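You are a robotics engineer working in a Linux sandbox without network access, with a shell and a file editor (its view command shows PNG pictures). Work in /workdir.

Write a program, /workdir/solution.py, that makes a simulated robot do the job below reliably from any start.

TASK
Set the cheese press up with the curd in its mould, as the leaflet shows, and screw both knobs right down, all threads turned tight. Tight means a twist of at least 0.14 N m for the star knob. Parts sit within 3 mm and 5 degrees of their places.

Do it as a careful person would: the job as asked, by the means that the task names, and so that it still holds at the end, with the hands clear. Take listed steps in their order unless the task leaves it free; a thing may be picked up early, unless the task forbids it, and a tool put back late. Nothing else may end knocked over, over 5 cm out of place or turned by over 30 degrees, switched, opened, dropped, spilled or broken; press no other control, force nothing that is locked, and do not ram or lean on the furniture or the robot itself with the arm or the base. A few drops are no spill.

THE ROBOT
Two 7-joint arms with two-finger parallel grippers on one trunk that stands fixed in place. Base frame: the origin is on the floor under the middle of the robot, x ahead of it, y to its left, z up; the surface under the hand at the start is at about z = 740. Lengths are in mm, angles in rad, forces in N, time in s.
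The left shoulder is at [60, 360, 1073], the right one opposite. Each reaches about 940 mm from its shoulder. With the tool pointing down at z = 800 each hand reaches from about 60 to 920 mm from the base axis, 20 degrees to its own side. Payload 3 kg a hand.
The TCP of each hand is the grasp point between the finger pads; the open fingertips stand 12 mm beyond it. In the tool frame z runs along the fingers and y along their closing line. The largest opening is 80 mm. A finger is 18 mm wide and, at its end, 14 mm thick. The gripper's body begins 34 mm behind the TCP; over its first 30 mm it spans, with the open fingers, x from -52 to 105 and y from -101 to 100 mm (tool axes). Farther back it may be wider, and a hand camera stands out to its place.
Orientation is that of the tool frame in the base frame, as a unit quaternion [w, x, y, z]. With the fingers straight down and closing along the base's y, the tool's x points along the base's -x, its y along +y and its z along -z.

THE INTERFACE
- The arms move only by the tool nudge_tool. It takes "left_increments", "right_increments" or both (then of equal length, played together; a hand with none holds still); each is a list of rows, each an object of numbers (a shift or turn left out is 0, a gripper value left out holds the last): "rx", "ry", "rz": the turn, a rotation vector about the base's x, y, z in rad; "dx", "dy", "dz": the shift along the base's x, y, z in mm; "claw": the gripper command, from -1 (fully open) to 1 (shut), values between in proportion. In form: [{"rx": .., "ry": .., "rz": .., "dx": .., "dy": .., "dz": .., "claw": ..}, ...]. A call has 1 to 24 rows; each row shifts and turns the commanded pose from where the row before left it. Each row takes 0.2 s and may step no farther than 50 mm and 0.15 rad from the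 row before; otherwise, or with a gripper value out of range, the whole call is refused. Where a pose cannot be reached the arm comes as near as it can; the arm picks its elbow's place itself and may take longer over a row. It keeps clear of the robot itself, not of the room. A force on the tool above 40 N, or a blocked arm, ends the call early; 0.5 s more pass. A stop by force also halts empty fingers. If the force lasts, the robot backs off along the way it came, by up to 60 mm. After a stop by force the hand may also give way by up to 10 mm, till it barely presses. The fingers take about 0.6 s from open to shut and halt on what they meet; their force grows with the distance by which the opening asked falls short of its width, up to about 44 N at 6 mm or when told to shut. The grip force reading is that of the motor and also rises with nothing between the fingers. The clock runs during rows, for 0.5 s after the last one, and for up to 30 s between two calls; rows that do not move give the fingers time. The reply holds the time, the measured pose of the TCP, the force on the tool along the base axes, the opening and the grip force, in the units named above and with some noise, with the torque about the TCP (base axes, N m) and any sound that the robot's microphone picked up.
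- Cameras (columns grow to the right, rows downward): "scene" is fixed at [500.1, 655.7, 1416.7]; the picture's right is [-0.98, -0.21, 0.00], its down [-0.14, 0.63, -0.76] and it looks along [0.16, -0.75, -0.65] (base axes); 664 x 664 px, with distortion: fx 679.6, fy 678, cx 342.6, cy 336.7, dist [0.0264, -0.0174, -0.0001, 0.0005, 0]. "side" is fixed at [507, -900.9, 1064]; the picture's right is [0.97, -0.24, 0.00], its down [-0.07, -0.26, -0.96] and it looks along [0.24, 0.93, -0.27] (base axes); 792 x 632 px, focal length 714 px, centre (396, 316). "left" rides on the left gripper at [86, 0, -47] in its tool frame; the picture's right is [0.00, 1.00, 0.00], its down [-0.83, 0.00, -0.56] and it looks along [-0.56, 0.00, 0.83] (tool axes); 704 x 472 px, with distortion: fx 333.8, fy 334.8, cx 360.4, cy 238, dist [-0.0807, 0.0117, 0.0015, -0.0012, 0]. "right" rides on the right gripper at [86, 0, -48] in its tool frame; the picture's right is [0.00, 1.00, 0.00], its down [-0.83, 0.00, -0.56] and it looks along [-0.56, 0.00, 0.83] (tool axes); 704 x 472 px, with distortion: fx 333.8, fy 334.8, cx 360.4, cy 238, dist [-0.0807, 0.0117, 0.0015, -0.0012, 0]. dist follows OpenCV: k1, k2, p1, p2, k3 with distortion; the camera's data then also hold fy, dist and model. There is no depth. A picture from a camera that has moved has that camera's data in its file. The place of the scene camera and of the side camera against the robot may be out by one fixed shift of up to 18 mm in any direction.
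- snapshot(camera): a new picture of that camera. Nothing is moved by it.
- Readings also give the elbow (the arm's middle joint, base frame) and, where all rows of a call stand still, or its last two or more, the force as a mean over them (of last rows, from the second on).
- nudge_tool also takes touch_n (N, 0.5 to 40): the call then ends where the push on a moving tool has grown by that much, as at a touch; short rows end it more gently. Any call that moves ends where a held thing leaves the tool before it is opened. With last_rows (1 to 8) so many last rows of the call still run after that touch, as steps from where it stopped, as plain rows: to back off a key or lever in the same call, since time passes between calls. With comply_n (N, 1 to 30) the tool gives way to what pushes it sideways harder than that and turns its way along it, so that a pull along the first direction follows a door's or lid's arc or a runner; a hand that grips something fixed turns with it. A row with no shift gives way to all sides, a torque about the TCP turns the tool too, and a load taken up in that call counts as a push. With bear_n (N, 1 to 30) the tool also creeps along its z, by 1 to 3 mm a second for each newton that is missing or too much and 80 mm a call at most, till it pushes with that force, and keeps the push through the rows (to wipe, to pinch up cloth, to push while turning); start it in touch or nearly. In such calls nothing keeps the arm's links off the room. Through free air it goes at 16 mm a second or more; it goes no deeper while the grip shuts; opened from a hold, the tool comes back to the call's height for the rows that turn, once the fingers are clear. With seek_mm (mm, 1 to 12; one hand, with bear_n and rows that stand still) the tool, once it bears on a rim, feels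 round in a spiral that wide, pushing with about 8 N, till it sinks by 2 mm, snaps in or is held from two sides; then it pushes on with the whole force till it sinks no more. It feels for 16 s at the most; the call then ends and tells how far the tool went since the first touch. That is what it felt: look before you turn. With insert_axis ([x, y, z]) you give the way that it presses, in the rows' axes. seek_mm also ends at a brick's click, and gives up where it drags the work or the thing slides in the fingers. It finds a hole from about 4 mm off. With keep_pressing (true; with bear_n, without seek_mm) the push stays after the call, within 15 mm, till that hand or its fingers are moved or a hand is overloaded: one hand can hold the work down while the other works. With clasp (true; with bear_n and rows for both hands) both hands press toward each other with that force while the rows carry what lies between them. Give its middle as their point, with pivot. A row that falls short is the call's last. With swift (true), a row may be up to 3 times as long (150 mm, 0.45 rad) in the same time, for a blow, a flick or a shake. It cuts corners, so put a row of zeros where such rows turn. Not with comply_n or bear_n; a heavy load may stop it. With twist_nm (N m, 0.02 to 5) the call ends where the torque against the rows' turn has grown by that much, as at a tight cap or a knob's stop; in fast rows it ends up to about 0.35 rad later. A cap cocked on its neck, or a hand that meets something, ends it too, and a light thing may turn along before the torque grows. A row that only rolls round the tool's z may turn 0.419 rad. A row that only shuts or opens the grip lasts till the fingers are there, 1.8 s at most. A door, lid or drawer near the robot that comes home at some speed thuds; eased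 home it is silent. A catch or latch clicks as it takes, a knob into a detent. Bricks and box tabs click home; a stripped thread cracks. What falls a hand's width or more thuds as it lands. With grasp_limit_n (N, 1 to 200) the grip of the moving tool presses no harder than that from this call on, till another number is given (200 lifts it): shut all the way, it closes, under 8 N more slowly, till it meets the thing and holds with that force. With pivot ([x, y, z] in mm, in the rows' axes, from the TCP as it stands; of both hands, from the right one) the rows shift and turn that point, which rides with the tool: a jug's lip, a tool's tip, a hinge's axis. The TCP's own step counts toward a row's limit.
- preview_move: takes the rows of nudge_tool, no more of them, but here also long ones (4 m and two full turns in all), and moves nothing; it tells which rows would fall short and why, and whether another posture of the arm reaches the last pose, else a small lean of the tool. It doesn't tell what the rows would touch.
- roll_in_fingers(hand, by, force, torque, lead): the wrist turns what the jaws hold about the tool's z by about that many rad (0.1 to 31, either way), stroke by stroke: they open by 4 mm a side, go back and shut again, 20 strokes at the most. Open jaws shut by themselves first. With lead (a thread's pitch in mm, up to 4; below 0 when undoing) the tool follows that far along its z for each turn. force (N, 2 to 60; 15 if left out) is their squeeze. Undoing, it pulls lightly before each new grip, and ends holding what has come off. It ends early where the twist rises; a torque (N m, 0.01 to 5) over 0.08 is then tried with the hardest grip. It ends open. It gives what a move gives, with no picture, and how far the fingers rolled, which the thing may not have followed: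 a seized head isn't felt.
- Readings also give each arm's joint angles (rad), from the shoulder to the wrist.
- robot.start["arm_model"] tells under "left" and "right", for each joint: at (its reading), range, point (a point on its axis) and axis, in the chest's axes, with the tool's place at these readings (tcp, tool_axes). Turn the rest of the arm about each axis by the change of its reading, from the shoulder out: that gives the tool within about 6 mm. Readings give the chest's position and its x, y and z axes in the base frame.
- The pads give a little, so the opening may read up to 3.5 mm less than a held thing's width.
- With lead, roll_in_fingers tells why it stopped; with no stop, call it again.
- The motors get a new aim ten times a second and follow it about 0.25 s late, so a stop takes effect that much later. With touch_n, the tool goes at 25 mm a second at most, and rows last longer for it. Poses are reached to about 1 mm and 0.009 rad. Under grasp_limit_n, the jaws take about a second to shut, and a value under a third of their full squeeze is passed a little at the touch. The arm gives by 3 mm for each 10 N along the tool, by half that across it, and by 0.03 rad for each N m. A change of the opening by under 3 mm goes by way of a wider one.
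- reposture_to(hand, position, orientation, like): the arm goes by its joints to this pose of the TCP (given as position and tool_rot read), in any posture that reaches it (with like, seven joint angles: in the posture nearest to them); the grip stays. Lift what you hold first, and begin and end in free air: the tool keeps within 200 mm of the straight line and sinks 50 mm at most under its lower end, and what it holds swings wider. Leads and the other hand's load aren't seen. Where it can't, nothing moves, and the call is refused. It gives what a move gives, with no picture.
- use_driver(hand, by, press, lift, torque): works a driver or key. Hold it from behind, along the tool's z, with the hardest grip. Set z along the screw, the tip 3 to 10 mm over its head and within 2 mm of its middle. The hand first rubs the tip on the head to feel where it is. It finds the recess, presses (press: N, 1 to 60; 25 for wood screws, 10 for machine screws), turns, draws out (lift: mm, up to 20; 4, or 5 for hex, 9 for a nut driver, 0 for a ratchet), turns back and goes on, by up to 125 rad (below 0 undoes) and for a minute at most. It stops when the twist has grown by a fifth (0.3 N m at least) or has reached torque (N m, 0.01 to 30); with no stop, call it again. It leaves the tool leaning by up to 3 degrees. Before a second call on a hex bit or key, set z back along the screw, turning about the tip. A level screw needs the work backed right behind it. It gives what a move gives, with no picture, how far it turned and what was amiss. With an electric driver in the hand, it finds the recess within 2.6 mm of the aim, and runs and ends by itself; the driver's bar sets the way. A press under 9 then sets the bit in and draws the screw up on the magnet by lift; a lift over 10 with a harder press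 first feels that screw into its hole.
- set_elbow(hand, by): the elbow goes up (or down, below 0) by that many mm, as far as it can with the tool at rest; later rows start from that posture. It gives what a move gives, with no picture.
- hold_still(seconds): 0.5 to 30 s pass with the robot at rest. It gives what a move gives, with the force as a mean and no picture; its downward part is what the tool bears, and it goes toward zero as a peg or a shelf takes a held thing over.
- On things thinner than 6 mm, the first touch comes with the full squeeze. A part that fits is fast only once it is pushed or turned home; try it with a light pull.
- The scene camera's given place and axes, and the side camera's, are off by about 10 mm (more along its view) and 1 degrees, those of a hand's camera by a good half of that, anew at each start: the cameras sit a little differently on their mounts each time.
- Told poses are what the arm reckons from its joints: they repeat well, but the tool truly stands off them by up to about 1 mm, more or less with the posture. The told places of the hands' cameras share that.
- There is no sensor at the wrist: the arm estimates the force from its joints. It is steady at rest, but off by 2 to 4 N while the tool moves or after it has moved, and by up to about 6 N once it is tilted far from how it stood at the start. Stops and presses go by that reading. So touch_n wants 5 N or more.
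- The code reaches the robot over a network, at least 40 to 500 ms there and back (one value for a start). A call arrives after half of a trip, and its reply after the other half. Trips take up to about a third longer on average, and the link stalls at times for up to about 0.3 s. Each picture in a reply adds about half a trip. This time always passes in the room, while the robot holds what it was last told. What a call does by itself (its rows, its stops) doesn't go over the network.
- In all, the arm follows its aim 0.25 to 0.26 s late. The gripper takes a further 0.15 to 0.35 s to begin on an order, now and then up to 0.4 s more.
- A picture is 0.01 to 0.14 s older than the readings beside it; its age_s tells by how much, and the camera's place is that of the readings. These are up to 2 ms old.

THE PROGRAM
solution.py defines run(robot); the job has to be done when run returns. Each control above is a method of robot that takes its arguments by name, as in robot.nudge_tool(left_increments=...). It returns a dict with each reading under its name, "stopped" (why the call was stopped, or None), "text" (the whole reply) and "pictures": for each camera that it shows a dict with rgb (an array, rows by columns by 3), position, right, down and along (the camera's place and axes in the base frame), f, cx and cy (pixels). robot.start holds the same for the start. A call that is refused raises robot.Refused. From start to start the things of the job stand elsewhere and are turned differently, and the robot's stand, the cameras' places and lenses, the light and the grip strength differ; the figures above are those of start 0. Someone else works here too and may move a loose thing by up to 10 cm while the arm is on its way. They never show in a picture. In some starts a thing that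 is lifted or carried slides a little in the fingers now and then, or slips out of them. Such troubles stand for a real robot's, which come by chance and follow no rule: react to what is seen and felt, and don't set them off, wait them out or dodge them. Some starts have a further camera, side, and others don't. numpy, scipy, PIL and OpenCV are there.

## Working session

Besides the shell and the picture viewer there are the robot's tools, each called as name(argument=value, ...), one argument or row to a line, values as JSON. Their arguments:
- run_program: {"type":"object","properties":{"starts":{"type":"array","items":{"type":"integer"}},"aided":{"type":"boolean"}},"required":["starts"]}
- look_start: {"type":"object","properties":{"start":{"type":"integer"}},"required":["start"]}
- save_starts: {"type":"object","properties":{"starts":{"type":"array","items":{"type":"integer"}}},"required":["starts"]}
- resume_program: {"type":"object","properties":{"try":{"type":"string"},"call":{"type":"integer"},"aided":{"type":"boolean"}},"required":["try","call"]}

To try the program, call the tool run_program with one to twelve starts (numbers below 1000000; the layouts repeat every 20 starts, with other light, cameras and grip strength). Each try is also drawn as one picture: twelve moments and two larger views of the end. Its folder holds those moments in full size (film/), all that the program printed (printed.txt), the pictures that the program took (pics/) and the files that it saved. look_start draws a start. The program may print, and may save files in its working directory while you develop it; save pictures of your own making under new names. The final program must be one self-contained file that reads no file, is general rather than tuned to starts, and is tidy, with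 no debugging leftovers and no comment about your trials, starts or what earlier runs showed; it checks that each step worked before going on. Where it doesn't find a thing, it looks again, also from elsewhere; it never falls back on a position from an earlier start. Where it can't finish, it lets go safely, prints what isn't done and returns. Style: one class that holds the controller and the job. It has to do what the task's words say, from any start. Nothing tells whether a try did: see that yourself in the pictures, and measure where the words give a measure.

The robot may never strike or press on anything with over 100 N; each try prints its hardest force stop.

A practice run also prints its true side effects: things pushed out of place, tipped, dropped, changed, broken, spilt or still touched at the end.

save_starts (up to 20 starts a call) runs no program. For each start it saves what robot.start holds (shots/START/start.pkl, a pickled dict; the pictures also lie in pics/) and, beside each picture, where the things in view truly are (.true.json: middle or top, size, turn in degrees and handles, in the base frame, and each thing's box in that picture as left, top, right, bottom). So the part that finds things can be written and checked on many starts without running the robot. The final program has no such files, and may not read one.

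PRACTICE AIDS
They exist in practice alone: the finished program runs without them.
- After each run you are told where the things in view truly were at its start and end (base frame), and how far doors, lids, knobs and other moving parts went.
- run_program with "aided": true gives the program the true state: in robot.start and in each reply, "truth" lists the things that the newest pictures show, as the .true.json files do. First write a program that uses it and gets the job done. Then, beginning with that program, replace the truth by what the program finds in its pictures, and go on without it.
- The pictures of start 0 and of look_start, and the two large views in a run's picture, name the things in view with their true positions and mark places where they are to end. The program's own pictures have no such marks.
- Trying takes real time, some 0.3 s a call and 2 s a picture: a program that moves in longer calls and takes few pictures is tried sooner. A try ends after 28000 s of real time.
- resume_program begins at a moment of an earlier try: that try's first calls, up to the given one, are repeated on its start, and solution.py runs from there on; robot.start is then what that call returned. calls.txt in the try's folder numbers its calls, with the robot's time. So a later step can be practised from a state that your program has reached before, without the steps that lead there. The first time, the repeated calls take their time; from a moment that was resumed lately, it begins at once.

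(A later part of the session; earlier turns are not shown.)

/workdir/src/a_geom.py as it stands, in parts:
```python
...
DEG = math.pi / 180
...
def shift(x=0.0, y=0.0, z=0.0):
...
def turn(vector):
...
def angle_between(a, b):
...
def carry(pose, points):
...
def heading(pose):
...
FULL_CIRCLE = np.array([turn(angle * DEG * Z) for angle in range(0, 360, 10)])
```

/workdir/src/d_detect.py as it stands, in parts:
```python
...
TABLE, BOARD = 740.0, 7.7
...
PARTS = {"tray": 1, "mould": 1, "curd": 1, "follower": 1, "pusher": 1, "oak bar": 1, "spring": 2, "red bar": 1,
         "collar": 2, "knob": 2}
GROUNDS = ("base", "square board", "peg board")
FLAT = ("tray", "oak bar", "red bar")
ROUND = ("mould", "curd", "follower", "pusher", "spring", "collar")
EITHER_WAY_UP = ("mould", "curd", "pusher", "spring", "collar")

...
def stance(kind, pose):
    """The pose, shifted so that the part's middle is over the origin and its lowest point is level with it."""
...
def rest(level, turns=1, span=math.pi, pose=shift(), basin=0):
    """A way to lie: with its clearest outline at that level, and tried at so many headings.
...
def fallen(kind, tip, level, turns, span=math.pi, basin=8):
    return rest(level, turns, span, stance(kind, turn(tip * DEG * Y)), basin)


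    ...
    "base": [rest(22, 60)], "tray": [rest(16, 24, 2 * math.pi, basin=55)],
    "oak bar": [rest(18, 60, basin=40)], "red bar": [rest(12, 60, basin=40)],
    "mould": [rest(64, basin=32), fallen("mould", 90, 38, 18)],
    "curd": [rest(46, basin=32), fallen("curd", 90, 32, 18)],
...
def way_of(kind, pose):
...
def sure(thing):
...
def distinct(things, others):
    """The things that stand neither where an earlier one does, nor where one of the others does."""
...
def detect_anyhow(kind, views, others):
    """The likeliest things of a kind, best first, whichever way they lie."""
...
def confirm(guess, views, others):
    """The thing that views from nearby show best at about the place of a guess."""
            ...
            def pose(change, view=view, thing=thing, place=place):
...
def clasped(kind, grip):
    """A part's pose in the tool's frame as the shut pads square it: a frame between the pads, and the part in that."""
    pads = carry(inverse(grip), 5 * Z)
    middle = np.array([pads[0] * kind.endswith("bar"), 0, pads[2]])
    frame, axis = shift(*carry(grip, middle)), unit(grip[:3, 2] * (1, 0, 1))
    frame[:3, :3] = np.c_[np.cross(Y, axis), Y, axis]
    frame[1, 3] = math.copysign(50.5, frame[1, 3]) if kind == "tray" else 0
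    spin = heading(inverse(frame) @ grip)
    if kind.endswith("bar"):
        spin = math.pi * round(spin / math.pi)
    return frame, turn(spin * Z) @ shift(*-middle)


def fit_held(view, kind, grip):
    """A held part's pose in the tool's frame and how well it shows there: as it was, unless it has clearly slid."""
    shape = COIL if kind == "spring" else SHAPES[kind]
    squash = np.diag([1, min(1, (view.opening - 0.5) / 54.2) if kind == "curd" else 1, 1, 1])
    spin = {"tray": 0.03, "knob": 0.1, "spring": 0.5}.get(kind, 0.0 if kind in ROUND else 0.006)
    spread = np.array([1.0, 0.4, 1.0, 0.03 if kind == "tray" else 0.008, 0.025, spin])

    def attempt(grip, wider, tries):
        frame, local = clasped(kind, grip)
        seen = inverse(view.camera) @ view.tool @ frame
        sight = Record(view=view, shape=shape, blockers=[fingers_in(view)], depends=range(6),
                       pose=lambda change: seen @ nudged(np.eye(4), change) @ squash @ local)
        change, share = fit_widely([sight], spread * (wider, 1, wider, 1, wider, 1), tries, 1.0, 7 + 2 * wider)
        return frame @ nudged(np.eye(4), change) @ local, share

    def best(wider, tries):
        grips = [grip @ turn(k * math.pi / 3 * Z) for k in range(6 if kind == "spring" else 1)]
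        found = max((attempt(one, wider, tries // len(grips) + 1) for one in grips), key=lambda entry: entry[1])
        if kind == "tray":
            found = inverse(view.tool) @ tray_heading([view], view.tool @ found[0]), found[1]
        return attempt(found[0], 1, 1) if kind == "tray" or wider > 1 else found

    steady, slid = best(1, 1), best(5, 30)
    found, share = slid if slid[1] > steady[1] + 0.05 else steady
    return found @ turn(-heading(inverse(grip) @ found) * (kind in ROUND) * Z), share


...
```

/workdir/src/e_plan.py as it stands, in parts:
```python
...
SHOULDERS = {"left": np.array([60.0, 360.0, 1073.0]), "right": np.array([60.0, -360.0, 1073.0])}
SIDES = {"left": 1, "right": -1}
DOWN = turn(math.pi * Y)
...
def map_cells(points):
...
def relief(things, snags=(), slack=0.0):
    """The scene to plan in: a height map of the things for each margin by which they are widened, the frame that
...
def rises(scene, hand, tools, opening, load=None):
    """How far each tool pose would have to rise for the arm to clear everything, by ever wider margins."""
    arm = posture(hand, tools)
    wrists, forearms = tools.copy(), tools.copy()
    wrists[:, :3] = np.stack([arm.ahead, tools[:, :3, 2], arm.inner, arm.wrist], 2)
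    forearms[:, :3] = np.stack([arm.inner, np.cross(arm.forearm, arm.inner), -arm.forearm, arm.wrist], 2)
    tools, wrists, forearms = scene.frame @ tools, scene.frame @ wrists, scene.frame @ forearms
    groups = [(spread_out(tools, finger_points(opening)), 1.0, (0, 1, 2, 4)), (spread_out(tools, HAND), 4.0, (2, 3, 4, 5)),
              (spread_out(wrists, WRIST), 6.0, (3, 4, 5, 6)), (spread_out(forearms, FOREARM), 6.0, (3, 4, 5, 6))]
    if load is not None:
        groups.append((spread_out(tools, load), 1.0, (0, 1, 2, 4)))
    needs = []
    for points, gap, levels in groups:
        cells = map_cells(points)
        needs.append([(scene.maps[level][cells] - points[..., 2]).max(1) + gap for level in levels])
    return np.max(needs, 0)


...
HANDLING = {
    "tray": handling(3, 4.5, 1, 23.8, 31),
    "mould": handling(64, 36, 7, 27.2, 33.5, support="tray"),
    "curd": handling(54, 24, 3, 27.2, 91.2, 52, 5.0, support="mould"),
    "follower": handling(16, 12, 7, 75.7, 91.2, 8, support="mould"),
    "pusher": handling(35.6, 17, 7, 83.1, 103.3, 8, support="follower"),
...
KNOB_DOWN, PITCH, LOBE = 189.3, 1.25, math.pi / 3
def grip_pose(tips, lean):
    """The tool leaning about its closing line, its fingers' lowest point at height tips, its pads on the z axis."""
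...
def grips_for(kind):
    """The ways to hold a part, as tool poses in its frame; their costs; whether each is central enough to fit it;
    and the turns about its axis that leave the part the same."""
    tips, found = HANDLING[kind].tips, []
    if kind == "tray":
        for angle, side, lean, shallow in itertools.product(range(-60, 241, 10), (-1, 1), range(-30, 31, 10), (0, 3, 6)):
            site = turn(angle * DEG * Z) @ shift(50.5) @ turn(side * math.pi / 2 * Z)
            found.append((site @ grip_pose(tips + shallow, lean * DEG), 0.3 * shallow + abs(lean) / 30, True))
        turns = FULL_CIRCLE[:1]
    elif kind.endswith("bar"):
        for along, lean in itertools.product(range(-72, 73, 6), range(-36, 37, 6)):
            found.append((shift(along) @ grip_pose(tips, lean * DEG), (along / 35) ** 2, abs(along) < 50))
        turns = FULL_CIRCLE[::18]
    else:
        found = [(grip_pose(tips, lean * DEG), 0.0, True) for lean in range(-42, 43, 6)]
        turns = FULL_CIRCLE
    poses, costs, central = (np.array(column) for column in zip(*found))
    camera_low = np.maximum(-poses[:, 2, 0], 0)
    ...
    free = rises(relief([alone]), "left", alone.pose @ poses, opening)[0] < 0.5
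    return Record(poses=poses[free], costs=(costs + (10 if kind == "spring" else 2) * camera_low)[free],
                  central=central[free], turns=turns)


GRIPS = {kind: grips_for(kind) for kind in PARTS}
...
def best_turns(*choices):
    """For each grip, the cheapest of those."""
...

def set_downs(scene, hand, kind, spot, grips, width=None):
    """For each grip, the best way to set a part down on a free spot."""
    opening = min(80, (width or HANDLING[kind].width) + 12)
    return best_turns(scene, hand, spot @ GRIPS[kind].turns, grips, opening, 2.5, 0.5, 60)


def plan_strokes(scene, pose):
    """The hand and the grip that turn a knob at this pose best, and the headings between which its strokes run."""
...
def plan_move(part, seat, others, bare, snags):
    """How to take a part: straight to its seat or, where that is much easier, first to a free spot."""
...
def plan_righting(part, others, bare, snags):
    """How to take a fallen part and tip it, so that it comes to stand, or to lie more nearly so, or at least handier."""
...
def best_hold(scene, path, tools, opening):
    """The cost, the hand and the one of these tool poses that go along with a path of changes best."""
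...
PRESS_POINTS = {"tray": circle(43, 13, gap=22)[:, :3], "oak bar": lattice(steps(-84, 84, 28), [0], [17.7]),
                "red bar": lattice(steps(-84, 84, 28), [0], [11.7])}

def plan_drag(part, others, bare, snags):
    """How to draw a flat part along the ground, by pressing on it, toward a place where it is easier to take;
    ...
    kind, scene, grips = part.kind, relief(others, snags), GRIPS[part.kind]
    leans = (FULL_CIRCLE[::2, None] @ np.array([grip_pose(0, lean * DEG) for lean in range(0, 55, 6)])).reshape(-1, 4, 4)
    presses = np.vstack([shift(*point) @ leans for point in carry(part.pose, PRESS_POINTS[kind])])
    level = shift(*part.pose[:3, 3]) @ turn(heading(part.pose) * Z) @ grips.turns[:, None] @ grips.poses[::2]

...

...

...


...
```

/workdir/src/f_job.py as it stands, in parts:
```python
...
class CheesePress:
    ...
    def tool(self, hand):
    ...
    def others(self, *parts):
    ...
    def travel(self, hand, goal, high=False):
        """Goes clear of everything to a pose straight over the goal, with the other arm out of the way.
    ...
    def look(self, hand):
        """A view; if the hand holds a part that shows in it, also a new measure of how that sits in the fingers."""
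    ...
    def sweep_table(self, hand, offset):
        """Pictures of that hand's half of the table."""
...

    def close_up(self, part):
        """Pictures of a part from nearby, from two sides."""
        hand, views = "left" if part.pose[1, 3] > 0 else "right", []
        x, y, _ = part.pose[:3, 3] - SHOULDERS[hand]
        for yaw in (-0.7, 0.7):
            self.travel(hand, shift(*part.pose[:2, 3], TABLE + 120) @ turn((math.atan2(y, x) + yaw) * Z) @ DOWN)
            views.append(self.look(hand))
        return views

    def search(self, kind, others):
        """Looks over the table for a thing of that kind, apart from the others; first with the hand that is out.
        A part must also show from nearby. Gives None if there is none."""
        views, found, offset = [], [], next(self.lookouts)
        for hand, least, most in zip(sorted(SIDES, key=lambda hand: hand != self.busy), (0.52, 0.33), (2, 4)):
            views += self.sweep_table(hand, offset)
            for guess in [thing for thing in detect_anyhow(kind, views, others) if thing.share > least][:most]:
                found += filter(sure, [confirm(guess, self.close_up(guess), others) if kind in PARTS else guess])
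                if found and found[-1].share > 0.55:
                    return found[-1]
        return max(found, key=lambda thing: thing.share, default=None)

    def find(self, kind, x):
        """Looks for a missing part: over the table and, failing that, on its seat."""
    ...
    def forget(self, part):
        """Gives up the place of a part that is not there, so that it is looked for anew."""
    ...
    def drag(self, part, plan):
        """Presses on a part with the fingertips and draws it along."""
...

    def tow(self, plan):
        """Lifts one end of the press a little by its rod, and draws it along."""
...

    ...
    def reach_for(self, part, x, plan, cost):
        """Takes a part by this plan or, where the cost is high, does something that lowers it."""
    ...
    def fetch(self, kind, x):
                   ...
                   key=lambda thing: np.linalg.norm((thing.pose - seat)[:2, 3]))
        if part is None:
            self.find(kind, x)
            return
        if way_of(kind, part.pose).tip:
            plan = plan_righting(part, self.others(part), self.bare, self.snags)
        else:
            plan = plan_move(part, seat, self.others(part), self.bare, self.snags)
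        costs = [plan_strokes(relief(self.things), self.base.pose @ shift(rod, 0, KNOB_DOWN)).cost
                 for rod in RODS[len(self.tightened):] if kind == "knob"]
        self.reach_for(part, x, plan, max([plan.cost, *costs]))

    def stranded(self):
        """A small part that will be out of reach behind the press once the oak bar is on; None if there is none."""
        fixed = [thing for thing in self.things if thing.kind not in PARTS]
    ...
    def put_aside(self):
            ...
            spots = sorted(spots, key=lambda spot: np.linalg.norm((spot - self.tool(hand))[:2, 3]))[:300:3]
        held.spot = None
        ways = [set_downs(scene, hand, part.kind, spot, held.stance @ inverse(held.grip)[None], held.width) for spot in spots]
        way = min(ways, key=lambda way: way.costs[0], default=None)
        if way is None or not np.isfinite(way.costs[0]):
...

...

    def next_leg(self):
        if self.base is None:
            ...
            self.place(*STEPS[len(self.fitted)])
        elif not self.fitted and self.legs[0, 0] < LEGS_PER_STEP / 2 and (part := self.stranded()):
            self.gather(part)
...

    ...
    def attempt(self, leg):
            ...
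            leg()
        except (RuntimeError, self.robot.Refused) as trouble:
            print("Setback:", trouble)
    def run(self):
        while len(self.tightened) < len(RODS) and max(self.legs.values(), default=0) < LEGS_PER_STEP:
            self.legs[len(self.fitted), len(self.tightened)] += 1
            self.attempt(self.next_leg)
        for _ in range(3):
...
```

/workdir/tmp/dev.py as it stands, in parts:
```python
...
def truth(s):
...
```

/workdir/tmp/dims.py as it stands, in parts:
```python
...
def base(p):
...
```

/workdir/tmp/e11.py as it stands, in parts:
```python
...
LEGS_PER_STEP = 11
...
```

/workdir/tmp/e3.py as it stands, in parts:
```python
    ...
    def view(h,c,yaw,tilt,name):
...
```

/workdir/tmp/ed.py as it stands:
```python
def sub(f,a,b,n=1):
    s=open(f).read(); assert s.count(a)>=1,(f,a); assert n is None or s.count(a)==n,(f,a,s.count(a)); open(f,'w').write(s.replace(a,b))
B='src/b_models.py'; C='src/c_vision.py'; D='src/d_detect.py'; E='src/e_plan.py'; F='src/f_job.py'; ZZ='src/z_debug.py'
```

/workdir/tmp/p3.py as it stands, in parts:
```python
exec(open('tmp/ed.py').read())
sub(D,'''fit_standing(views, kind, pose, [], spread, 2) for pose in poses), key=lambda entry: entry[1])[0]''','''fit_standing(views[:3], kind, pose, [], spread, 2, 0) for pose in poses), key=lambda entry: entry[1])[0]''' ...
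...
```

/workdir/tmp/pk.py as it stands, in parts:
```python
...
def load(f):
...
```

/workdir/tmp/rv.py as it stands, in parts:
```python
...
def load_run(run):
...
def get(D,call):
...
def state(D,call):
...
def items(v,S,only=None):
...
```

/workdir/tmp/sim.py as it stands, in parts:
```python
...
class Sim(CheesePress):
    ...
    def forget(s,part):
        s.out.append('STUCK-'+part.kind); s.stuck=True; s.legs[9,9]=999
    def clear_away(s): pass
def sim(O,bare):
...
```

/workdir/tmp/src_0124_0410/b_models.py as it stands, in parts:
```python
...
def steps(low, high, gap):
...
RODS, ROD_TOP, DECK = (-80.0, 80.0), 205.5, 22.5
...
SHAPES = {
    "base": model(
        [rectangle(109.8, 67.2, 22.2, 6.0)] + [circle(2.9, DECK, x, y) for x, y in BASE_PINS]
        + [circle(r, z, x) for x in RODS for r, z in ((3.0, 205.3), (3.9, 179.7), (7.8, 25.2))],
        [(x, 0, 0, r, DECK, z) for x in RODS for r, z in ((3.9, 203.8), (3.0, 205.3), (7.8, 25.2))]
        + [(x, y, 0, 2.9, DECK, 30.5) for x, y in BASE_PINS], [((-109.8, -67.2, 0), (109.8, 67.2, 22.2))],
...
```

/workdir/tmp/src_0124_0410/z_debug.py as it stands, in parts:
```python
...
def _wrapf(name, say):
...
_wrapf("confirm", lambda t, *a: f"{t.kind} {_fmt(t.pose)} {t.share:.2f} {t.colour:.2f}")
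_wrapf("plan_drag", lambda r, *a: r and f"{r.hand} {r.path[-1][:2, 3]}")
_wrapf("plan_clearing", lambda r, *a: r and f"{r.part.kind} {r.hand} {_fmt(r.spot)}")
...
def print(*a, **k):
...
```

```bash
cd /workdir && export OMP_NUM_THREADS=1 && cp -r src tmp/src_0124_0620 && cat > tmp/p1.py <<'E'
exec(open('tmp/ed.py').read())
sub(D,'''    found, share = slid if slid[1] > steady[1] + 0.05 else steady
''','''    upward = max(0, (view.tool @ (slid[0] - steady[0]))[2, 3])
    found, share = slid if slid[1] > steady[1] + 0.05 + 0.02 * upward else steady
''')
sub(E,'''(10 if kind == "spring" else 2) * camera_low''','''(10 if kind in ("spring", "tray") else 2) * camera_low''')
sub(E,'''def set_downs(scene, hand, kind, spot, grips, width=None):
    """For each grip, the best way to set a part down on a free spot."""
    opening = min(80, (width or HANDLING[kind].width) + 12)
    return best_turns(scene, hand, spot @ GRIPS[kind].turns, grips, opening, 2.5, 0.5, 60)''',
'''def set_downs(scene, hand, kind, spot, grips, width=None, drop=2.5):
    """For each grip, the best way to set a part down on a free spot."""
    opening = min(80, (width or HANDLING[kind].width) + 12)
    return best_turns(scene, hand, spot @ GRIPS[kind].turns, grips, opening, drop, 0.5, 60)''')
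sub(F,'''        held.spot = None
        ways = [set_downs(scene, hand, part.kind, spot, held.stance @ inverse(held.grip)[None], held.width) for spot in spots]
''','''        held.spot, grips = None, held.stance @ inverse(held.grip)[None]
        ways = [set_downs(scene, hand, part.kind, spot, grips, held.width, 2.5 * held.tries) for spot in spots]
''')
sub(F,'''        while len(self.tightened) < len(RODS) and max(self.legs.values(), default=0) < LEGS_PER_STEP:
            self.legs[len(self.fitted), len(self.tightened)] += 1
''','''        while len(self.tightened) < len(RODS) and self.legs[self.progress()] < LEGS_PER_STEP:
            self.legs[self.progress()] += 1
''')
sub(F,'''    def next_leg(self):''','''    def progress(self):
        return len(self.fitted) + len(self.tightened)

    def next_leg(self):''')
sub(F,"self.legs[0, 0] < LEGS_PER_STEP / 2","self.legs[0] < LEGS_PER_STEP / 2")
sub('tmp/sim.py',"s.legs[9,9]=999","s.legs[s.progress()]=999")
E
python3 tmp/p1.py && (python3 tmp/sim.py $(seq 0 19) > tmp/simA.txt 2>&1 &) ; sleep 2; sed -i 's/WRIST), 6.0, (3, 4, 5, 6))/WRIST), 6.0, (4, 5, 6, 6))/; s/FOREARM), 6.0, (3, 4, 5, 6))/FOREARM), 6.0, (5, 5, 6, 6))/' src/e_plan.py && python3 tmp/sim.py $(seq 0 19) > tmp/simB.txt 2>&1; sleep 20; cat tmp/simA.txt; echo; cat tmp/simB.txt
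```

```text
0 OK 10s tra:L6@770,260 mou:L6@730,220
1 OK 12s spr:R12 TOW>[653.  12.]-179
2 OK 14s DRAG[ -60. -130.] DRAG[-90. -30.]
3 OK 12s tra:L11@630,-80 mou:L4@630,-140 cur:L6@630,-120 oak:R10
4 OK 17s tra:L9@750,280 TOW>[656.   7.]22 pus:R13@790,-220
5 OK 5s 
6 OK 16s mou:L10@570,200 cur:L6@570,-80 TOW>[645. -83.]-136 pus:R10@690,120
7 OK 10s oak:R9@610,0 red:R6@610,-20
8 OK 16s TOW>[606.   8.]48 tra:L6@770,320 oak:R11
9 OK 11s tra:L12@570,-140 pus:L6@650,140 spr:R12
10 OK 9s tra:L10@730,340
11 OK 14s spr:R4@670,-420 tra:L9@610,-20 mou:L7@670,-120 cur:L7@570,60
12 OK 9s tra:L10@790,280
13 OK 5s 
14 OK 74s pus:L0@570,360 TOW>[712. 169.]-117 TOW>[757. 136.]-142 TOW>[753. 233.]179 DRAG[-50. -50.] oak:R8@690,80
15 OK 37s kno:R2@670,-200 TOW>[648.  13.]-22 spr:L12@730,280
16 OK 8s tra:L11 mou:L6@570,-80
17 OK 17s col:R2@730,-460 tra:L10 mou:L9@570,160 TOW>[646. -51.]-42 pus:L13@670,140
18 OK 13s tra:L10@790,180 DRAG[-110. -120.] spr:R11
19 OK 12s tra:L12 DRAG[-60. -50.]

0 OK 10s tra:L6@770,260 mou:L7@790,240
1 OK 12s spr:R12 TOW>[653.  12.]-179
2 OK 14s DRAG[ -60. -130.] DRAG[-90. -30.]
3 OK 12s tra:L11@630,-80 mou:L4@630,-140 cur:L6@630,-120 oak:R10
4 OK 34s tra:L10@770,280 TOW>[643. -22.]-28 TOW>[671.  49.]4 pus:R11@690,-140
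5 OK 5s 
6 OK 16s mou:L10@570,200 cur:L6@570,-80 TOW>[645. -83.]-136 pus:R12@690,120
7 OK 10s oak:R9@610,0 red:R6@610,-20
8 OK 17s TOW>[606.   8.]48 tra:L6@770,320 oak:R11
9 OK 19s TOW>[708.  -8.]-83 tra:L13@570,-120 pus:L9@670,220
10 OK 9s tra:L10@730,340
11 OK 14s spr:R4@670,-420 tra:L9@610,-20 mou:L7@670,-120 cur:L7@570,60
12 OK 9s tra:L9@790,280
13 OK 6s 
14 OK 74s pus:L0@570,360 TOW>[712. 169.]-117 TOW>[769. 130.]-147 TOW>[773. 227.]174 DRAG[-50. -50.] oak:R8@690,60 kno:R5@570,-60
15 OK 53s kno:R2@670,-200 TOW>[650.  49.]15 TOW>[624.  -5.]-8 spr:L9@710,260
16 OK 7s tra:L11 mou:L6@570,-80
17 OK 23s col:R3@730,-460 tra:L10 mou:L9@570,160 TOW>[701. -67.]-113 pus:L15@610,60 TOW>[746. -52.]-95
18 OK 13s tra:L10@790,180 DRAG[-110. -120.] spr:R11
19 OK 12s tra:L12 DRAG[-60. -50.]
```

```bash
cd /workdir && for d in runs/023_*; do echo "$d: $(grep DROP $d/log.txt | awk '{print $3}' | tr '\n' ' ') | $(grep -c '== ' $d/log.txt) legs | $(grep 'Not done' $d/log.txt | cut -c1-70)"; done; grep -h DROP runs/023_*/log.txt | cut -c1-150
```

```text
runs/023_start200: tray follower pusher spring red  | 52 legs | [974] PRINT Not done: fit the red bar, fit the collar, fit the collar,
runs/023_start203: follower spring red collar knob knob  | 62 legs | [946] PRINT Not done: fit the knob, screw a knob down
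runs/023_start204: tray curd  | 22 legs | [374] PRINT Not done: fit the follower, fit the pusher, fit the oak ba
runs/023_start206: tray curd pusher collar knob knob  | 70 legs | [1122] PRINT Not done: fit the knob, screw a knob down
runs/023_start209:  | 11 legs | [95] PRINT Not done: fit the tray, fit the mould, fit the curd, fit th
runs/023_start210: tray follower oak  | 32 legs | [677] PRINT Not done: fit the oak bar, fit the spring, fit the spring,
runs/023_start211: spring curd follower collar knob knob  | 73 legs | [1283] PRINT Not done: fit the knob, screw a knob down
runs/023_start216: curd  | 20 legs | [341] PRINT Not done: fit the follower, fit the pusher, fit the oak ba
runs/023_start217: mould follower spring red collar  | 60 legs | [887] PRINT Not done: fit the collar, fit the knob, fit the knob, scre
runs/023_start219: tray  | 11 legs | [157] PRINT Not done: fit the tray, fit the mould, fit the curd, fit t
[57] DROP tray 9 16 [806.9, 297.8, 849.3] rel [ 278.4 -172.5   92. ] h112.4 t0.5
[223] DROP follower 7 15 [598.3, 49.5, 984.6] rel [ 68.6   4.2 218.6] h-109.6 t0.3
[299] DROP pusher 4 13 [708.3, 11.6, 924.2] rel [  33.2 -104.9  152.5] h-80.6 t0.5
[502] DROP spring 5 10 [598.0, -125.9, 992.2] rel [-107.8    4.7  224.8] h-57.9 t0.1
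[671] DROP red bar 18 22 [680.0, -4.4, 990.0] rel [-20.   27.5 235.5] h-175.7 t0.2
[241] DROP follower 1 12 [635.6, -5.3, 876.1] rel [ -94.5 -134.1  110.2] h91.3 t0.9
[419] DROP spring 8 19 [687.0, -250.7, 931.7] rel [152.2 -88.5 162. ] h89.5 t0.2
[492] DROP red bar 4 15 [776.9, -305.1, 959.8] rel [202.3  -0.4 204.3] h-1.6 t0.5
[608] DROP collar 2 26 [725.5, -462.0, 848.1] rel [363.9 -55.9  92.1] h100.5 t0.5
[681] DROP knob 14 31 [700.4, -115.4, 960.4] rel [ 13.1 -72.4 201.6] h-175.9 t9.8
[773] DROP knob 5 30 [610.7, -57.5, 823.5] rel [ -40.3 -162.5   82.8] h-137.0 t150.5
[57] DROP tray 1 7 [767.0, 301.6, 858.2] rel [ 93.2 366.9  95.6] h179.3 t2.6
[256] DROP curd 8 14 [670.6, 2.3, 929.0] rel [  6.5  73.3 151. ] h-13.5 t0.3
[57] DROP tray 9 51 [803.8, 149.3, 915.6] rel [-278.1    6.9  151.7] h158.1 t0.5
[277] DROP curd 0 15 [679.9, 216.9, 840.0] rel [-305.7  -84.6   63. ] h83.7 t0.2
[439] DROP pusher 2 17 [845.8, -72.6, 912.3] rel [-137.8  134.9  140.1] h133.9 t0.2
[667] DROP collar 5 10 [716.3, -90.1, 984.6] rel [-42.8  22.7 230.2] h141.2 t0.2
[771] DROP knob 10 29 [697.5, -176.5, 952.4] rel [ 19.5  84.2 195.1] h72.9 t5.1
[846] DROP knob 10 15 [615.4, -144.7, 992.1] rel [ 71.9  13.2 232.7] h63.7 t3.2
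[56] DROP tray 1 12 [816.8, 329.8, 861.5] rel [330.  -78.8  96.2] h92.9 t4.8
[215] DROP follower 0 11 [626.4, 71.9, 877.9] rel [ 50.2 151.8 112. ] h-95.4 t0.2
[321] DROP oak bar 16 19 [809.4, 78.4, 999.0] rel [ 29.1 -31.3 241.2] h180.0 t0.1
[56] DROP spring 16 33 [756.8, -350.7, 873.1] rel [-255.7   61.7  105.5] h158.6 t10.0
[222] DROP curd 10 13 [571.3, -59.8, 852.9] rel [ 52.2 210.9  62. ] h-127.5 t0.3
[300] DROP follower 11 22 [732.2, 12.7, 982.0] rel [101.6  39.7 216.2] h-156.6 t5.0
[761] DROP collar 6 15 [831.6, -264.2, 951.8] rel [-122.8  -68.7  194. ] h-46.9 t4.8
[893] DROP knob 0 20 [666.2, -345.7, 848.1] rel [-280.9  118.9   90.4] h-97.5 t0.2
[969] DROP knob 22 29 [750.9, -36.9, 996.2] rel [ 19.9   4.5 236.5] h3.6 t1.6
[178] DROP curd 22 26 [781.3, -40.3, 956.4] rel [ -6.8   0.9 177.7] h70.2 t0.3
[141] DROP mould 38 41 [572.6, 138.6, 870.5] rel [-186.7 -188.    79.5] h-102.2 t0.2
[262] DROP follower 1 11 [646.8, 36.9, 879.3] rel [ -80.7 -114.9  114.8] h94.3 t0.6
[474] DROP spring 2 31 [600.8, -335.6, 856.5] rel [259.  124.9  89.8] h152.9 t1.2
[578] DROP red bar 0 18 [772.9, -274.5, 857.2] rel [ 97.9 210.7 102.9] h36.8 t0.7
[668] DROP collar 14 17 [721.5, -5.8, 995.4] rel [-78.8   0.7 240.1] h89.6 t0.4
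[57] DROP tray 11 43 [857.2, 341.2, 885.3] rel [382.1  24.6 146.3] h116.2 t39.7
```

```bash
cd /workdir && cat > tmp/tt.py <<'E'
from rv import *
for s,word in ((203,'knob'),(206,'knob'),(211,'knob'),(217,'collar'),(200,'bar'),(210,'bar'),(216,'curd'),(204,'curd'),(219,'tray')):
    D=load_run(f'023_start{s}'); T=pickle.load(open(D['dir']+'/truth.pkl','rb'))
    S=state(D,10**6); last={}
    for c,t in T:
        for o in t or []:
            if word in o['name']: last[o['name']]=(c,o)
    print(s,'base',S.base.pose[:3,3].round(),round(heading(S.base.pose)/DEG),len(S.fitted))
    for n,(c,o) in last.items():
        p=o.get('middle') or o.get('top'); print('    ',n,c,p,carry(inverse(S.base.pose),p).round(),{k:v for k,v in o.items() if k in('size','turn','tilt')})
E
python3 tmp/tt.py; python3 -c "
import pickle;T=pickle.load(open('runs/023_start203/truth.pkl','rb'));print(T[-1][1][:2])"
```

```text
203 base [ 780. -124.  742.] -77 12
[{'name': 'cheese press base', 'centre': [779.0, -123.0, 843.0], 'size': [220.0, 135.0, 206.0], 'yaw': -77.0, 'tilt': 0, 'foot_top_z': [740.0, 946.0]}, {'name': 'whey tray', 'centre': [769.0, -125.0, 773.0], 'size': [104.0, 126.0, 18.0], 'yaw': -76.0, 'tilt': 0, 'foot_top_z': [764.0, 782.0]}]Traceback (most recent call last):
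  File "/workdir/tmp/tt.py", line 10, in <module>
    p=o.get('middle') or o.get('top'); print('    ',n,c,p,carry(inverse(S.base.pose),p).round(),{k:v for k,v in o.items() if k in('size','turn','tilt')})
                                                          ~~~~~^^^^^^^^^^^^^^^^^^^^^^^^
  File "/workdir/src/a_geom.py", line 60, in carry
    return np.asarray(points, float) @ pose[:3, :3].T + pose[:3, 3]
           ~~~~~~~~~~~~~~~~~~~~~~~~~~^~~~~~~~~~~~~~~~
ValueError: matmul: Input operand 0 does not have enough dimensions (has 0, gufunc core with signature (n?,k),(k,m?)->(n?,m?) requires 1)
```

```bash
cd /workdir && sed -i "s/p=o.get('middle') or o.get('top')/p=o['centre']/; s/('size','turn','tilt')/('yaw','tilt','foot_top_z')/" tmp/tt.py && python3 tmp/tt.py
```

```text
203 base [ 780. -124.  742.] -77 12
     star knob 943 [761.0, -45.0, 946.0] [-81.  -0. 204.] {'yaw': 153.0, 'tilt': 0, 'foot_top_z': [937.0, 955.0]}
206 base [668. -95. 741.] -147 12
     star knob 1120 [735.0, -51.0, 946.0] [-80.   0. 205.] {'yaw': -7.0, 'tilt': 0, 'foot_top_z': [937.0, 955.0]}
211 base [771. -48. 741.] 86 12
     star knob 1280 [855.0, -76.0, 749.0] [-22. -85.   8.] {'yaw': -9.0, 'tilt': 180, 'foot_top_z': [740.0, 759.0]}
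217 base [674. -52. 741.] -129 10
     brass collar 884 [764.0, -32.0, 768.0] [-72.  57.  27.] {'yaw': -139.0, 'tilt': 180, 'foot_top_z': [764.0, 773.0]}
200 base [657.  19. 741.] 4 9
     oak pressure bar 971 [657.0, 19.0, 868.0] [ -0.  -0. 127.] {'yaw': 4.0, 'tilt': 0, 'foot_top_z': [859.0, 877.0]}
     red cross bar 971 [768.0, -84.0, 752.0] [ 104. -110.   11.] {'yaw': -144.0, 'tilt': 90, 'foot_top_z': [740.0, 764.0]}
210 base [777.  21. 741.] 89 6
     oak pressure bar 674 [906.0, 8.0, 760.0] [ -11. -129.   19.] {'yaw': 92.0, 'tilt': 90, 'foot_top_z': [740.0, 780.0]}
     red cross bar 674 [675.0, -428.0, 746.0] [-450.   96.    5.] {'yaw': -24.0, 'tilt': 0, 'foot_top_z': [740.0, 752.0]}
216 base [781. -47. 741.] -82 3
     fresh curd 338 [782.0, -48.0, 792.0] [ 1.  1. 51.] {'yaw': 140.0, 'tilt': 180, 'foot_top_z': [768.0, 816.0]}
204 base [651. -69. 741.] -10 3
     fresh curd 371 [650.0, -68.0, 792.0] [-1.  1. 51.] {'yaw': -173.0, 'tilt': 180, 'foot_top_z': [768.0, 816.0]}
219 base [759.  11. 740.] 64 0
     whey tray 152 [777.0, 289.0, 778.0] [257. 105.  39.] {'yaw': 34.0, 'tilt': 3, 'foot_top_z': [765.0, 791.0]}
```

```bash
cd /workdir && cat > tmp/cf.py <<'E'
from rv import *
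import re
W={'tray':'whey tray','mould':'mould','curd':'curd','follower':'follower','pusher':'pusher','oak bar':'oak','red bar':'red cross','spring':'spring','collar':'collar','knob':'knob'}
rows=[]
for d in sorted(glob.glob('runs/023_*')):
    T=pickle.load(open(d+'/truth.pkl','rb'))
    for l in open(d+'/log.txt'):
        m=re.match(r'\[(\d+)\]\s+confirm (.+?) \[(.*?)\] h\S+ t(\S+) (\S+) (\S+)',l)
        if not m: continue
        c=int(m[1]); p=np.array(m[3].split(),float)
        ts=[o for cc,t in T if c-12<=cc<=c for o in t or [] if W[m[2]] in o['name']]
        dist=min([np.linalg.norm(np.array(o['centre'])[:2]-p[:2]) for o in ts] or [999])
        o=min(ts,key=lambda o:np.linalg.norm(np.array(o['centre'])[:2]-p[:2])) if ts else {}
        rows.append((m[2],dist<22,float(m[5]),float(m[6]),m[4],o.get('tilt'),d[-3:],c))
for k in W:
    print(k,'TRUE ',' '.join(f"{r[2]}/{r[3]}(t{float(r[4]):.0f}:{r[5]})" for r in rows if r[0]==k and r[1]))
    print(k,'FALSE',' '.join(f"{r[2]}/{r[3]}" for r in rows if r[0]==k and not r[1] and r[2]>0.38))
E
python3 tmp/cf.py; grep -h "confirm" runs/02[12]*/log.txt | grep -v tray | cut -c1-100
```

```text
tray TRUE  0.67/0.76(t0:0) 0.73/0.72(t0:0) 0.79/0.74(t0:0) 0.78/0.71(t0:0) 0.79/0.61(t0:0) 0.77/0.65(t0:0) 0.78/0.65(t0:0)
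tray FALSE 
mould TRUE  0.71/0.72(t11:11) 0.69/0.57(t0:0)
mould FALSE 
curd TRUE  0.51/0.41(t0:0) 0.52/0.41(t0:0) 0.68/0.44(t0:180) 0.56/0.43(t0:0) 0.71/0.49(t0:0) 0.66/0.43(t0:180)
curd FALSE 0.82/0.45 0.72/0.56
follower TRUE  0.67/0.69(t30:31) 0.8/0.4(t0:0) 0.77/0.51(t0:0) 0.73/0.55(t137:137) 0.81/0.45(t0:0) 0.75/0.45(t0:0)
follower FALSE 
pusher TRUE  0.55/0.37(t0:180) 0.56/0.36(t0:180) 0.71/0.25(t0:0)
pusher FALSE 
oak bar TRUE  0.7/0.65(t0:0)
oak bar FALSE 0.45/0.37 0.39/0.52
red bar TRUE  0.48/0.31(t22:90) 0.32/0.27(t0:90) 0.34/0.27(t0:90) 0.3/0.26(t0:90) 0.3/0.26(t0:90) 0.86/0.47(t0:0) 0.88/0.45(t0:0)
red bar FALSE 
spring TRUE  0.76/0.47(t0:0) 0.78/0.48(t0:0) 0.54/0.26(t90:90) 0.56/0.28(t90:90) 0.77/0.5(t0:180) 0.75/0.39(t0:0)
spring FALSE 
collar TRUE  0.81/0.32(t0:0) 0.74/0.31(t0:0) 0.7/0.25(t0:0) 0.76/0.19(t0:180) 0.69/0.18(t0:180) 0.77/0.18(t0:180) 0.81/0.23(t0:180)
collar FALSE 
knob TRUE  0.69/0.42(t180:180) 0.67/0.38(t180:180) 0.64/0.18(t90:90) 0.73/0.33(t0:0) 0.48/0.71(t0:180) 0.48/0.73(t0:180) 0.5/0.74(t0:180) 0.49/0.68(t0:180) 0.38/0.7(t95:180) 0.49/0.76(t0:180) 0.5/0.72(t0:180) 0.74/0.38(t0:0) 0.3/0.82(t91:0)
knob FALSE 0.44/0.8 0.41/0.47 0.45/0.2 0.4/0.24 0.42/0.66 0.43/0.74 0.42/0.7 0.43/0.7
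[325]     confirm spring [864.6 -92.4 740.5] h0.0 t0.1 0.75 0.40
[630]     confirm knob [ 566.3 -297.3  740.3] h16.7 t0.1 0.77 0.35
[170]     confirm follower [726.5 219.5 749.7] h0.0 t0.0 0.78 0.56
[380]     confirm spring [ 822.2 -120.6  747.2] h129.0 t90.0 0.60 0.33
[430]     confirm spring [741.2 -89.1 747.8] h-51.3 t90.0 0.53 0.28
[462]     confirm spring [741.3 -89.1 747.4] h-51.0 t90.0 0.57 0.31
[513]     confirm spring [ 614.3 -105.6  740.5] h-0.0 t0.1 0.73 0.46
[862]     confirm knob [ 652.7 -403.7  748.3] h5.1 t0.1 0.73 0.39
[171]     confirm curd [661.2 232.6 748.3] h-0.0 t0.1 0.64 0.37
[351]     confirm spring [652.7  87.  740.5] h-0.0 t0.5 0.78 0.44
[530]     confirm collar [ 734.1 -109.7  748.6] h0.0 t0.0 0.74 0.30
[171]     confirm follower [566.1 409.9 741.2] h0.0 t0.0 0.81 0.43
[210]     confirm curd [678.4 435.5 747.4] h-0.0 t0.2 0.53 0.43
[239]     confirm curd [678.5 435.4 747.3] h-0.0 t0.2 0.56 0.34
[402]     confirm oak bar [ 845.8 -231.8  748.1] h58.9 t4.5 0.76 0.63
[541]     confirm spring [775.3  42.9 739.1] h-0.0 t0.1 0.78 0.38
[492]     confirm collar [ 786.  -170.4  748.3] h0.0 t0.1 0.69 0.28
```

```bash
cd /workdir && export OMP_NUM_THREADS=1 && cat > tmp/p2.py <<'E'
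exec(open('tmp/ed.py').read())
sub(D,'''FLAT = ("tray", "oak bar", "red bar")
''','''BARS = ("oak bar", "red bar")
FLAT = ("tray", *BARS)
''')
sub(D,'''stance(kind, turn(tip * DEG * Y)), basin)''','''stance(kind, turn(tip * DEG * (X if kind in BARS else Y))), basin)''')
sub(D,'''    "oak bar": [rest(18, 60, basin=40)], "red bar": [rest(12, 60, basin=40)],
''','''    "oak bar": [rest(18, 60, basin=40), fallen("oak bar", 90, 40, 60)],
    "red bar": [rest(12, 60, basin=40), fallen("red bar", 90, 24, 60)],
''')
for f in (D,E,F):
    sub(f,'kind.endswith("bar")','kind in BARS',None)
sub(D,'pads[0] * kind in BARS','pads[0] * (kind in BARS)')
sub(E,'''def plan_drag(part, others, bare, snags):''','''def presses_on(points):
    """Tool poses that put the fingertips on these points."""
    leans = (FULL_CIRCLE[::2, None] @ np.array([grip_pose(0, lean * DEG) for lean in range(0, 55, 6)])).reshape(-1, 4, 4)
    return np.vstack([shift(*point) @ leans for point in points])


def plan_toppling(bar, others, snags):
    """How to pull over a bar that stands on its edge: by pressing on it and drawing the fingertips toward free ground."""
    (_, (_, half, thickness)), = SHAPES[bar.kind].boxes
    scene, skin, plans = relief(others, snags), carry(bar.pose, SHAPES[bar.kind].skin), []
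    presses = presses_on(carry(bar.pose, PRESS_POINTS[bar.kind] - thickness / 2 * Z) + half * Z)
    for side in (-1, 1):
        path = [shift(*side * length * bar.pose[:3, 2] * (1, 1, 0)) for length in steps(0, 2.5 * half, 10)]
        plans.append(best_hold(scene, path, presses, 4))
        plans[-1].cost += scene.maps[1][map_cells(carry(path[-1], skin))].max()
    return min(plans, key=lambda plan: plan.cost)


def plan_drag(part, others, bare, snags):''')
sub(E,'''    leans = (FULL_CIRCLE[::2, None] @ np.array([grip_pose(0, lean * DEG) for lean in range(0, 55, 6)])).reshape(-1, 4, 4)
    presses = np.vstack([shift(*point) @ leans for point in carry(part.pose, PRESS_POINTS[kind])])
''','''    presses = presses_on(carry(part.pose, PRESS_POINTS[kind]))
''')
sub(F,'''        if part is None:
            self.find(kind, x)
            return
        if way_of(kind, part.pose).tip:
            plan = plan_righting(part, self.others(part), self.bare, self.snags)
        else:
            plan = plan_move(part, seat, self.others(part), self.bare, self.snags)
        costs = [plan_strokes(relief(self.things), self.base.pose @ shift(rod, 0, KNOB_DOWN)).cost
                 for rod in RODS[len(self.tightened):] if kind == "knob"]
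        self.reach_for(part, x, plan, max([plan.cost, *costs]))
''','''        if part is None:
            self.find(kind, x)
        elif not way_of(kind, part.pose).tip:
            plan = plan_move(part, seat, self.others(part), self.bare, self.snags)
            costs = [plan_strokes(relief(self.things), self.base.pose @ shift(rod, 0, KNOB_DOWN)).cost
                     for rod in RODS[len(self.tightened):] if kind == "knob"]
            self.reach_for(part, x, plan, max([plan.cost, *costs]))
        elif kind in BARS:
            self.topple(part)
        else:
            plan = plan_righting(part, self.others(part), self.bare, self.snags)
            self.reach_for(part, x, plan, plan.cost)
''')
sub(F,'''    def tow(self, plan):''','''    def topple(self, bar):
        plan = plan_toppling(bar, self.others(bar), self.snags)
        if np.isfinite(plan.cost):
            self.drag(bar, plan)
        self.forget(bar)

    def tow(self, plan):''')
sub(F,'''    def close_up(self, part):
        """Pictures of a part from nearby, from two sides."""
        hand, views = "left" if part.pose[1, 3] > 0 else "right", []
        x, y, _ = part.pose[:3, 3] - SHOULDERS[hand]
        for yaw in (-0.7, 0.7):
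            self.travel(hand, shift(*part.pose[:2, 3], TABLE + 120) @ turn((math.atan2(y, x) + yaw) * Z) @ DOWN)
            views.append(self.look(hand))
        return views

    def search(self, kind, others):
        """Looks over the table for a thing of that kind, apart from the others; first with the hand that is out.
        A part must also show from nearby. Gives None if there is none."""
        views, found, offset = [], [], next(self.lookouts)
        for hand, least, most in zip(sorted(SIDES, key=lambda hand: hand != self.busy), (0.52, 0.33), (2, 4)):
            views += self.sweep_table(hand, offset)
            for guess in [thing for thing in detect_anyhow(kind, views, others) if thing.share > least][:most]:
                found += filter(sure, [confirm(guess, self.close_up(guess), others) if kind in PARTS else guess])
                if found and found[-1].share > 0.55:
                    return found[-1]
        return max(found, key=lambda thing: thing.share, default=None)
''','''    def close_up(self, pose):
        """Pictures of a place from nearby, from two sides."""
        hand, views = "left" if pose[1, 3] > 0 else "right", []
        x, y, _ = pose[:3, 3] - SHOULDERS[hand]
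        for yaw in (-0.7, 0.7):
            self.travel(hand, shift(*pose[:2, 3], TABLE + 120) @ turn((math.atan2(y, x) + yaw) * Z) @ DOWN)
            views.append(self.look(hand))
        return views

    def search_rounds(self):
        """Further pictures, round by round: by the hand that is out, by the other one, and from behind the press."""
        offset = next(self.lookouts)
        for hand in sorted(SIDES, key=lambda hand: hand != self.busy):
            yield self.sweep_table(hand, offset)
        yield [view for y in (-90, 90) for view in self.close_up(shift(100, y) @ self.base.pose)]

    def search(self, kind, others):
        """Looks for a thing of that kind, apart from the others. A part must also show from nearby.
        Gives None if there is none."""
        views, tried = [], []
        for further, least, most in zip(self.search_rounds(), (0.52, 0.33, 0.45), (2, 3, 2)):
            views += further
            for thing in [guess for guess in distinct(detect_anyhow(kind, views, others), tried) if guess.share > least][:most]:
                if kind in PARTS:
                    views += self.close_up(thing.pose)
                    thing = confirm(thing, views[-2:], others)
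                if sure(thing) and thing.share > 0.55:
                    return thing
                tried.append(thing)
        return max(filter(sure, tried), key=lambda thing: thing.share, default=None) if kind in FAINT else None
''')
sub(D,'''EITHER_WAY_UP =''','''FAINT = ("base", "mould", "curd", "pusher", "spring")
EITHER_WAY_UP =''')
sub(F,"except (RuntimeError, self.robot.Refused) as trouble","except (RuntimeError, ValueError, self.robot.Refused) as trouble")
sub(ZZ,'''_wrapf("plan_drag",''','''_wrapf("plan_toppling", lambda r, *a: f"cost {r.cost:.0f} " + (f"{r.hand} {r.path[-1][:2, 3]}" if r.cost < 1e9 else ""))
_wrapf("plan_drag",''')
E
python3 tmp/p2.py && grep -n "in BARS" src/*.py | cut -c1-170 && cat > tmp/bar5.py <<'E'
from rv import *
import time
for run,kind,lo,hi in (('023_start200','red bar',671,720),('023_start210','oak bar',321,380)):
    D=load_run(run); calls=[l['call'] for l in D['looks'] if 'view' in l and lo<l['call']<hi]
    print(calls)
    V=[get(D,c)[0] for c in calls]; S=state(D,calls[0])
    O=[t for t in S.things if t.kind!=kind]
    for vs in (V[:4],V[:8],V):
        t0=time.time(); F=detect_anyhow(kind,vs,O)
        print(run,len(vs),'%.0fs'%(time.time()-t0),[(t.pose[:3,3].round().tolist(),round(angle_between(t.pose[:3,2],Z)/DEG),round(t.share,2),round(t.colour,2)) for t in F])
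    if way_of(kind,F[0].pose).tip:
        p=plan_toppling(F[0],O,[]); print(p.cost, p.cost<1e9 and (p.hand,p.tool.round(2),p.path[-1][:3,3]))
E
python3 tmp/bar5.py
```

```text
src/d_detect.py:41:    return rest(level, turns, span, stance(kind, turn(tip * DEG * (X if kind in BARS else Y))), basin)
src/d_detect.py:367:    middle = np.array([pads[0] * (kind in BARS), 0, pads[2]])
src/d_detect.py:372:    if kind in BARS:
src/e_plan.py:186:    elif kind in BARS:
src/e_plan.py:223:    for gap, extra in ((14 if kind == "tray" else 30 if kind in BARS else 20, 0.0), (9, 1.0)):
src/e_plan.py:284:    angles = range(0, 360, 30) if kind == "tray" else range(0, 180, 15) if kind in BARS else [0]
src/f_job.py:385:        elif kind in BARS:
src/f_job.py:450:        for aside in ((20, 55), (20, -55)) if kind in BARS else [(0, 0)]:
[678, 682, 686, 690, 697, 701, 705, 709, 716]
023_start200 4 22s [([765.0, -79.0, 751.0], 90, 0.77, 0.39), ([742.0, -96.0, 751.0], 90, 0.57, 0.35), ([786.0, -58.0, 760.0], 36, 0.42, 0.41)]
023_start200 8 17s [([765.0, -79.0, 752.0], 90, 0.77, 0.4), ([742.0, -96.0, 752.0], 90, 0.56, 0.36)]
023_start200 9 17s [([765.0, -79.0, 751.0], 90, 0.79, 0.37), ([742.0, -96.0, 752.0], 90, 0.57, 0.34), ([786.0, -58.0, 761.0], 35, 0.38, 0.38)]
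743.4786835928653 ('right', array([[  -0.33,    0.87,   -0.37,  702.25],
       [   0.58,    0.5 ,    0.64, -135.77],
       [   0.74,    0.  ,   -0.67,  776.61],
       [   0.  ,    0.  ,    0.  ,    1.  ]]), array([ 17.598, -23.987,  -0.   ]))
[328, 332, 336, 340, 347, 351, 355, 359, 365, 370, 375, 379]
023_start210 4 16s [([915.0, 6.0, 761.0], 90, 0.78, 0.41), ([914.0, 39.0, 760.0], 90, 0.52, 0.37), ([692.0, 439.0, 745.0], 17, 0.41, 0.36), ([652.0, 438.0, 746.0], 18, 0.39, 0.41)]
023_start210 8 17s [([915.0, 7.0, 760.0], 90, 0.82, 0.34), ([917.0, -16.0, 759.0], 90, 0.62, 0.32), ([692.0, 439.0, 745.0], 17, 0.41, 0.36), ([693.0, 37.0, 756.0], 21, 0.39, 0.38)]
023_start210 12 17s [([915.0, 7.0, 760.0], 90, 0.8, 0.36), ([613.0, -264.0, 759.0], 90, 0.37, 0.43), ([686.0, -42.0, 740.0], 0, 0.25, 0.6), ([686.0, -3.0, 739.0], 0, 0.23, 0.59)]
inf False
```

```bash
cd /workdir && cat tmp/mk10.py; grep -n "DROP red" -A6 runs/023_start200/log.txt | cut -c1-160; grep -n "DROP knob" -A6 runs/023_start211/log.txt | cut -c1-160; sed -n 668,676p runs/023_start200/calls.txt | cut -c1-150
```

```text
from rv import *
import base64,zlib
run,call=sys.argv[1],int(sys.argv[2])
D=load_run(run); L=[l for l in D['looks'] if 'view' in l and l['call']<=call][-1]
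blob=base64.b64encode(zlib.compress(pickle.dumps((L['view']['hand'],L['state'])))).decode()
open('tmp/e10.py','w').write('''

def _main(job):
    hand, state = pickle.loads(zlib.decompress(base64.b64decode("%s")))
    vars(job).update(state)
    knob = job.fitted[-1]
    job.open_to(hand, 48)

    def tz():
        job.reading = job.robot.hold_still(seconds=0.5)
        return job.reading[hand + "_ft_torque"][2]

    def see(tag):
        job.sight_knob(job.look(hand), knob)
        tr = [t for t in job.robot.snapshot(camera=hand).get("truth", []) if "knob" in str(t.get("name"))]
        _log("SEE", tag, f"h {heading(knob.pose) / DEG %% 60:.1f} z {knob.pose[2, 3]:.2f}", tr)

    def align():
        t = job.tool(hand)
        mis = (heading(knob.pose) - heading(t) + LOBE / 2) %% LOBE - LOBE / 2
        axis = shift(*knob.pose[:3, 3])
        job.move(hand, axis @ turn(mis * Z) @ inverse(axis) @ t)

    def measure(tag):
        best = max((fit_standing([v], "knob", knob.pose @ turn(a * DEG * Z), [job.base], [1, 1, 0.4, 0.002, 0.002, 0.15]) for v in [job.look(hand)] for a in (0, -20, 20)), key=lambda e: e[1])
        knob.pose = shift(*best[0][:3, 3]) @ turn(heading(best[0]) * Z)
        tr = [t["yaw"] for t in job.robot.snapshot(camera=hand).get("truth", []) if "knob" in str(t.get("name")) and t["centre"][1] > 0]
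        _log("SEE", tag, f"h {heading(knob.pose) / DEG %% 60:.2f} z {knob.pose[2, 3]:.2f}", tr)
        return heading(knob.pose)

    def go(angle, force, **options):
        align()
        h0, k0 = heading(job.tool(hand)), heading(knob.pose)
        job.shut(hand, force)
        g, t0 = job.reading[hand + '_grip_force'], job.reading[hand + "_ft_torque"][2]
        n = math.ceil(abs(angle) / 0.14)
        job.play(hand, [{"rz": angle / n}] * n, **options)
        t1, w, st = job.reading[hand + "_ft_torque"][2], job.width(hand), bool(job.reading["stopped"])
        d = wrap(heading(job.tool(hand)) - h0)
        job.open_to(hand, 48)
        t2 = job.reading[hand + "_ft_torque"][2]
        k1 = measure(f"F{force} g{g} {options} stop {st} hand {d / DEG:.1f} T {t0} {t1} {t2} load {t1 - (t0 + t2) / 2:.2f} w {w}")
        return abs((k1 - k0 - d + LOBE / 2) %% LOBE - LOBE / 2) > 0.06

    measure("start")
    t = job.tool(hand)
    axis = shift(*knob.pose[:3, 3])
    job.move(hand, *[axis @ turn(a * Z) @ inverse(axis) @ t for a in steps(0.1, 2 * LOBE, 0.14)])
    for _ in range(12):
        if go(-0.35, 9):
            break
    for force in (9, 9, 9, 12, 12, 12, 16, 16, 20, 20, 20, 20):
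        go(-0.2, force)
    for _ in range(4):
        go(-1.0, 20, twist_nm=0.22)
    for force in (20, 20, 26, 26, 32, 32):
        go(-0.2, force)
    for force in (9, 9, 12, 12, 16, 16, 20, 20):
        go(0.1, force)
    job.rise(hand, 60)
''' % blob)
599:[671] DROP red bar 18 22 [680.0, -4.4, 990.0] rel [-20.   27.5 235.5] h-175.7 t0.2
600-[671] PRINT Setback: the right arm was stopped: drop
601-[671] == ('red bar', 0) held=True t=1189.2 cpu=223
602-[672]     let go [-20.   28.  235.5] h-175.5 t0.3 F [1.6, 1.7, -0.7]
603-[673] PRINT Setback: the red bar is not where it was
604-[673] == ('red bar', 0) held=False t=1191.6 cpu=223
605-[673]   search red bar
811:[893] DROP knob 0 20 [666.2, -345.7, 848.1] rel [-280.9  118.9   90.4] h-97.5 t0.2
812-[893] PRINT Setback: the right arm was stopped: drop
813-[893] == ('knob', -80.0) held=True t=1572.8 cpu=305
814-[894]     let go [-280.6  118.5   90.4] h-97.5 t0.2 F [1.1, -0.7, 1.3]
815-[895] PRINT Setback: the knob is not where it was
816-[895] == ('knob', -80.0) held=False t=1575.0 cpu=305
817-[895]     plan_move knob right cost 0.0 lean -0 open 54 spot None
--
930:[969] DROP knob 22 29 [750.9, -36.9, 996.2] rel [ 19.9   4.5 236.5] h3.6 t1.6
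931-[969] PRINT Setback: the right arm was stopped: drop
932-[969] == ('knob', 80.0) held=True t=1730.0 cpu=380
933-[970]     let go [ 20.4   4.8 236.2] h3.5 t1.6 F [0.5, -1.0, 1.3]
934-[971] PRINT Setback: the knob is not where it was
935-[971] == ('knob', 80.0) held=False t=1732.1 cpu=380
936-[971]   search knob
668 1181.3 s snapshot
669 1183.0 s hold_still
670 1184.3 s nudge_tool
671 1189.2 s nudge_tool
672 1190.3 s hold_still
673 1191.6 s nudge_tool
674 1192.6 s nudge_tool
675 1195.5 s nudge_tool
676 1197.2 s nudge_tool
```

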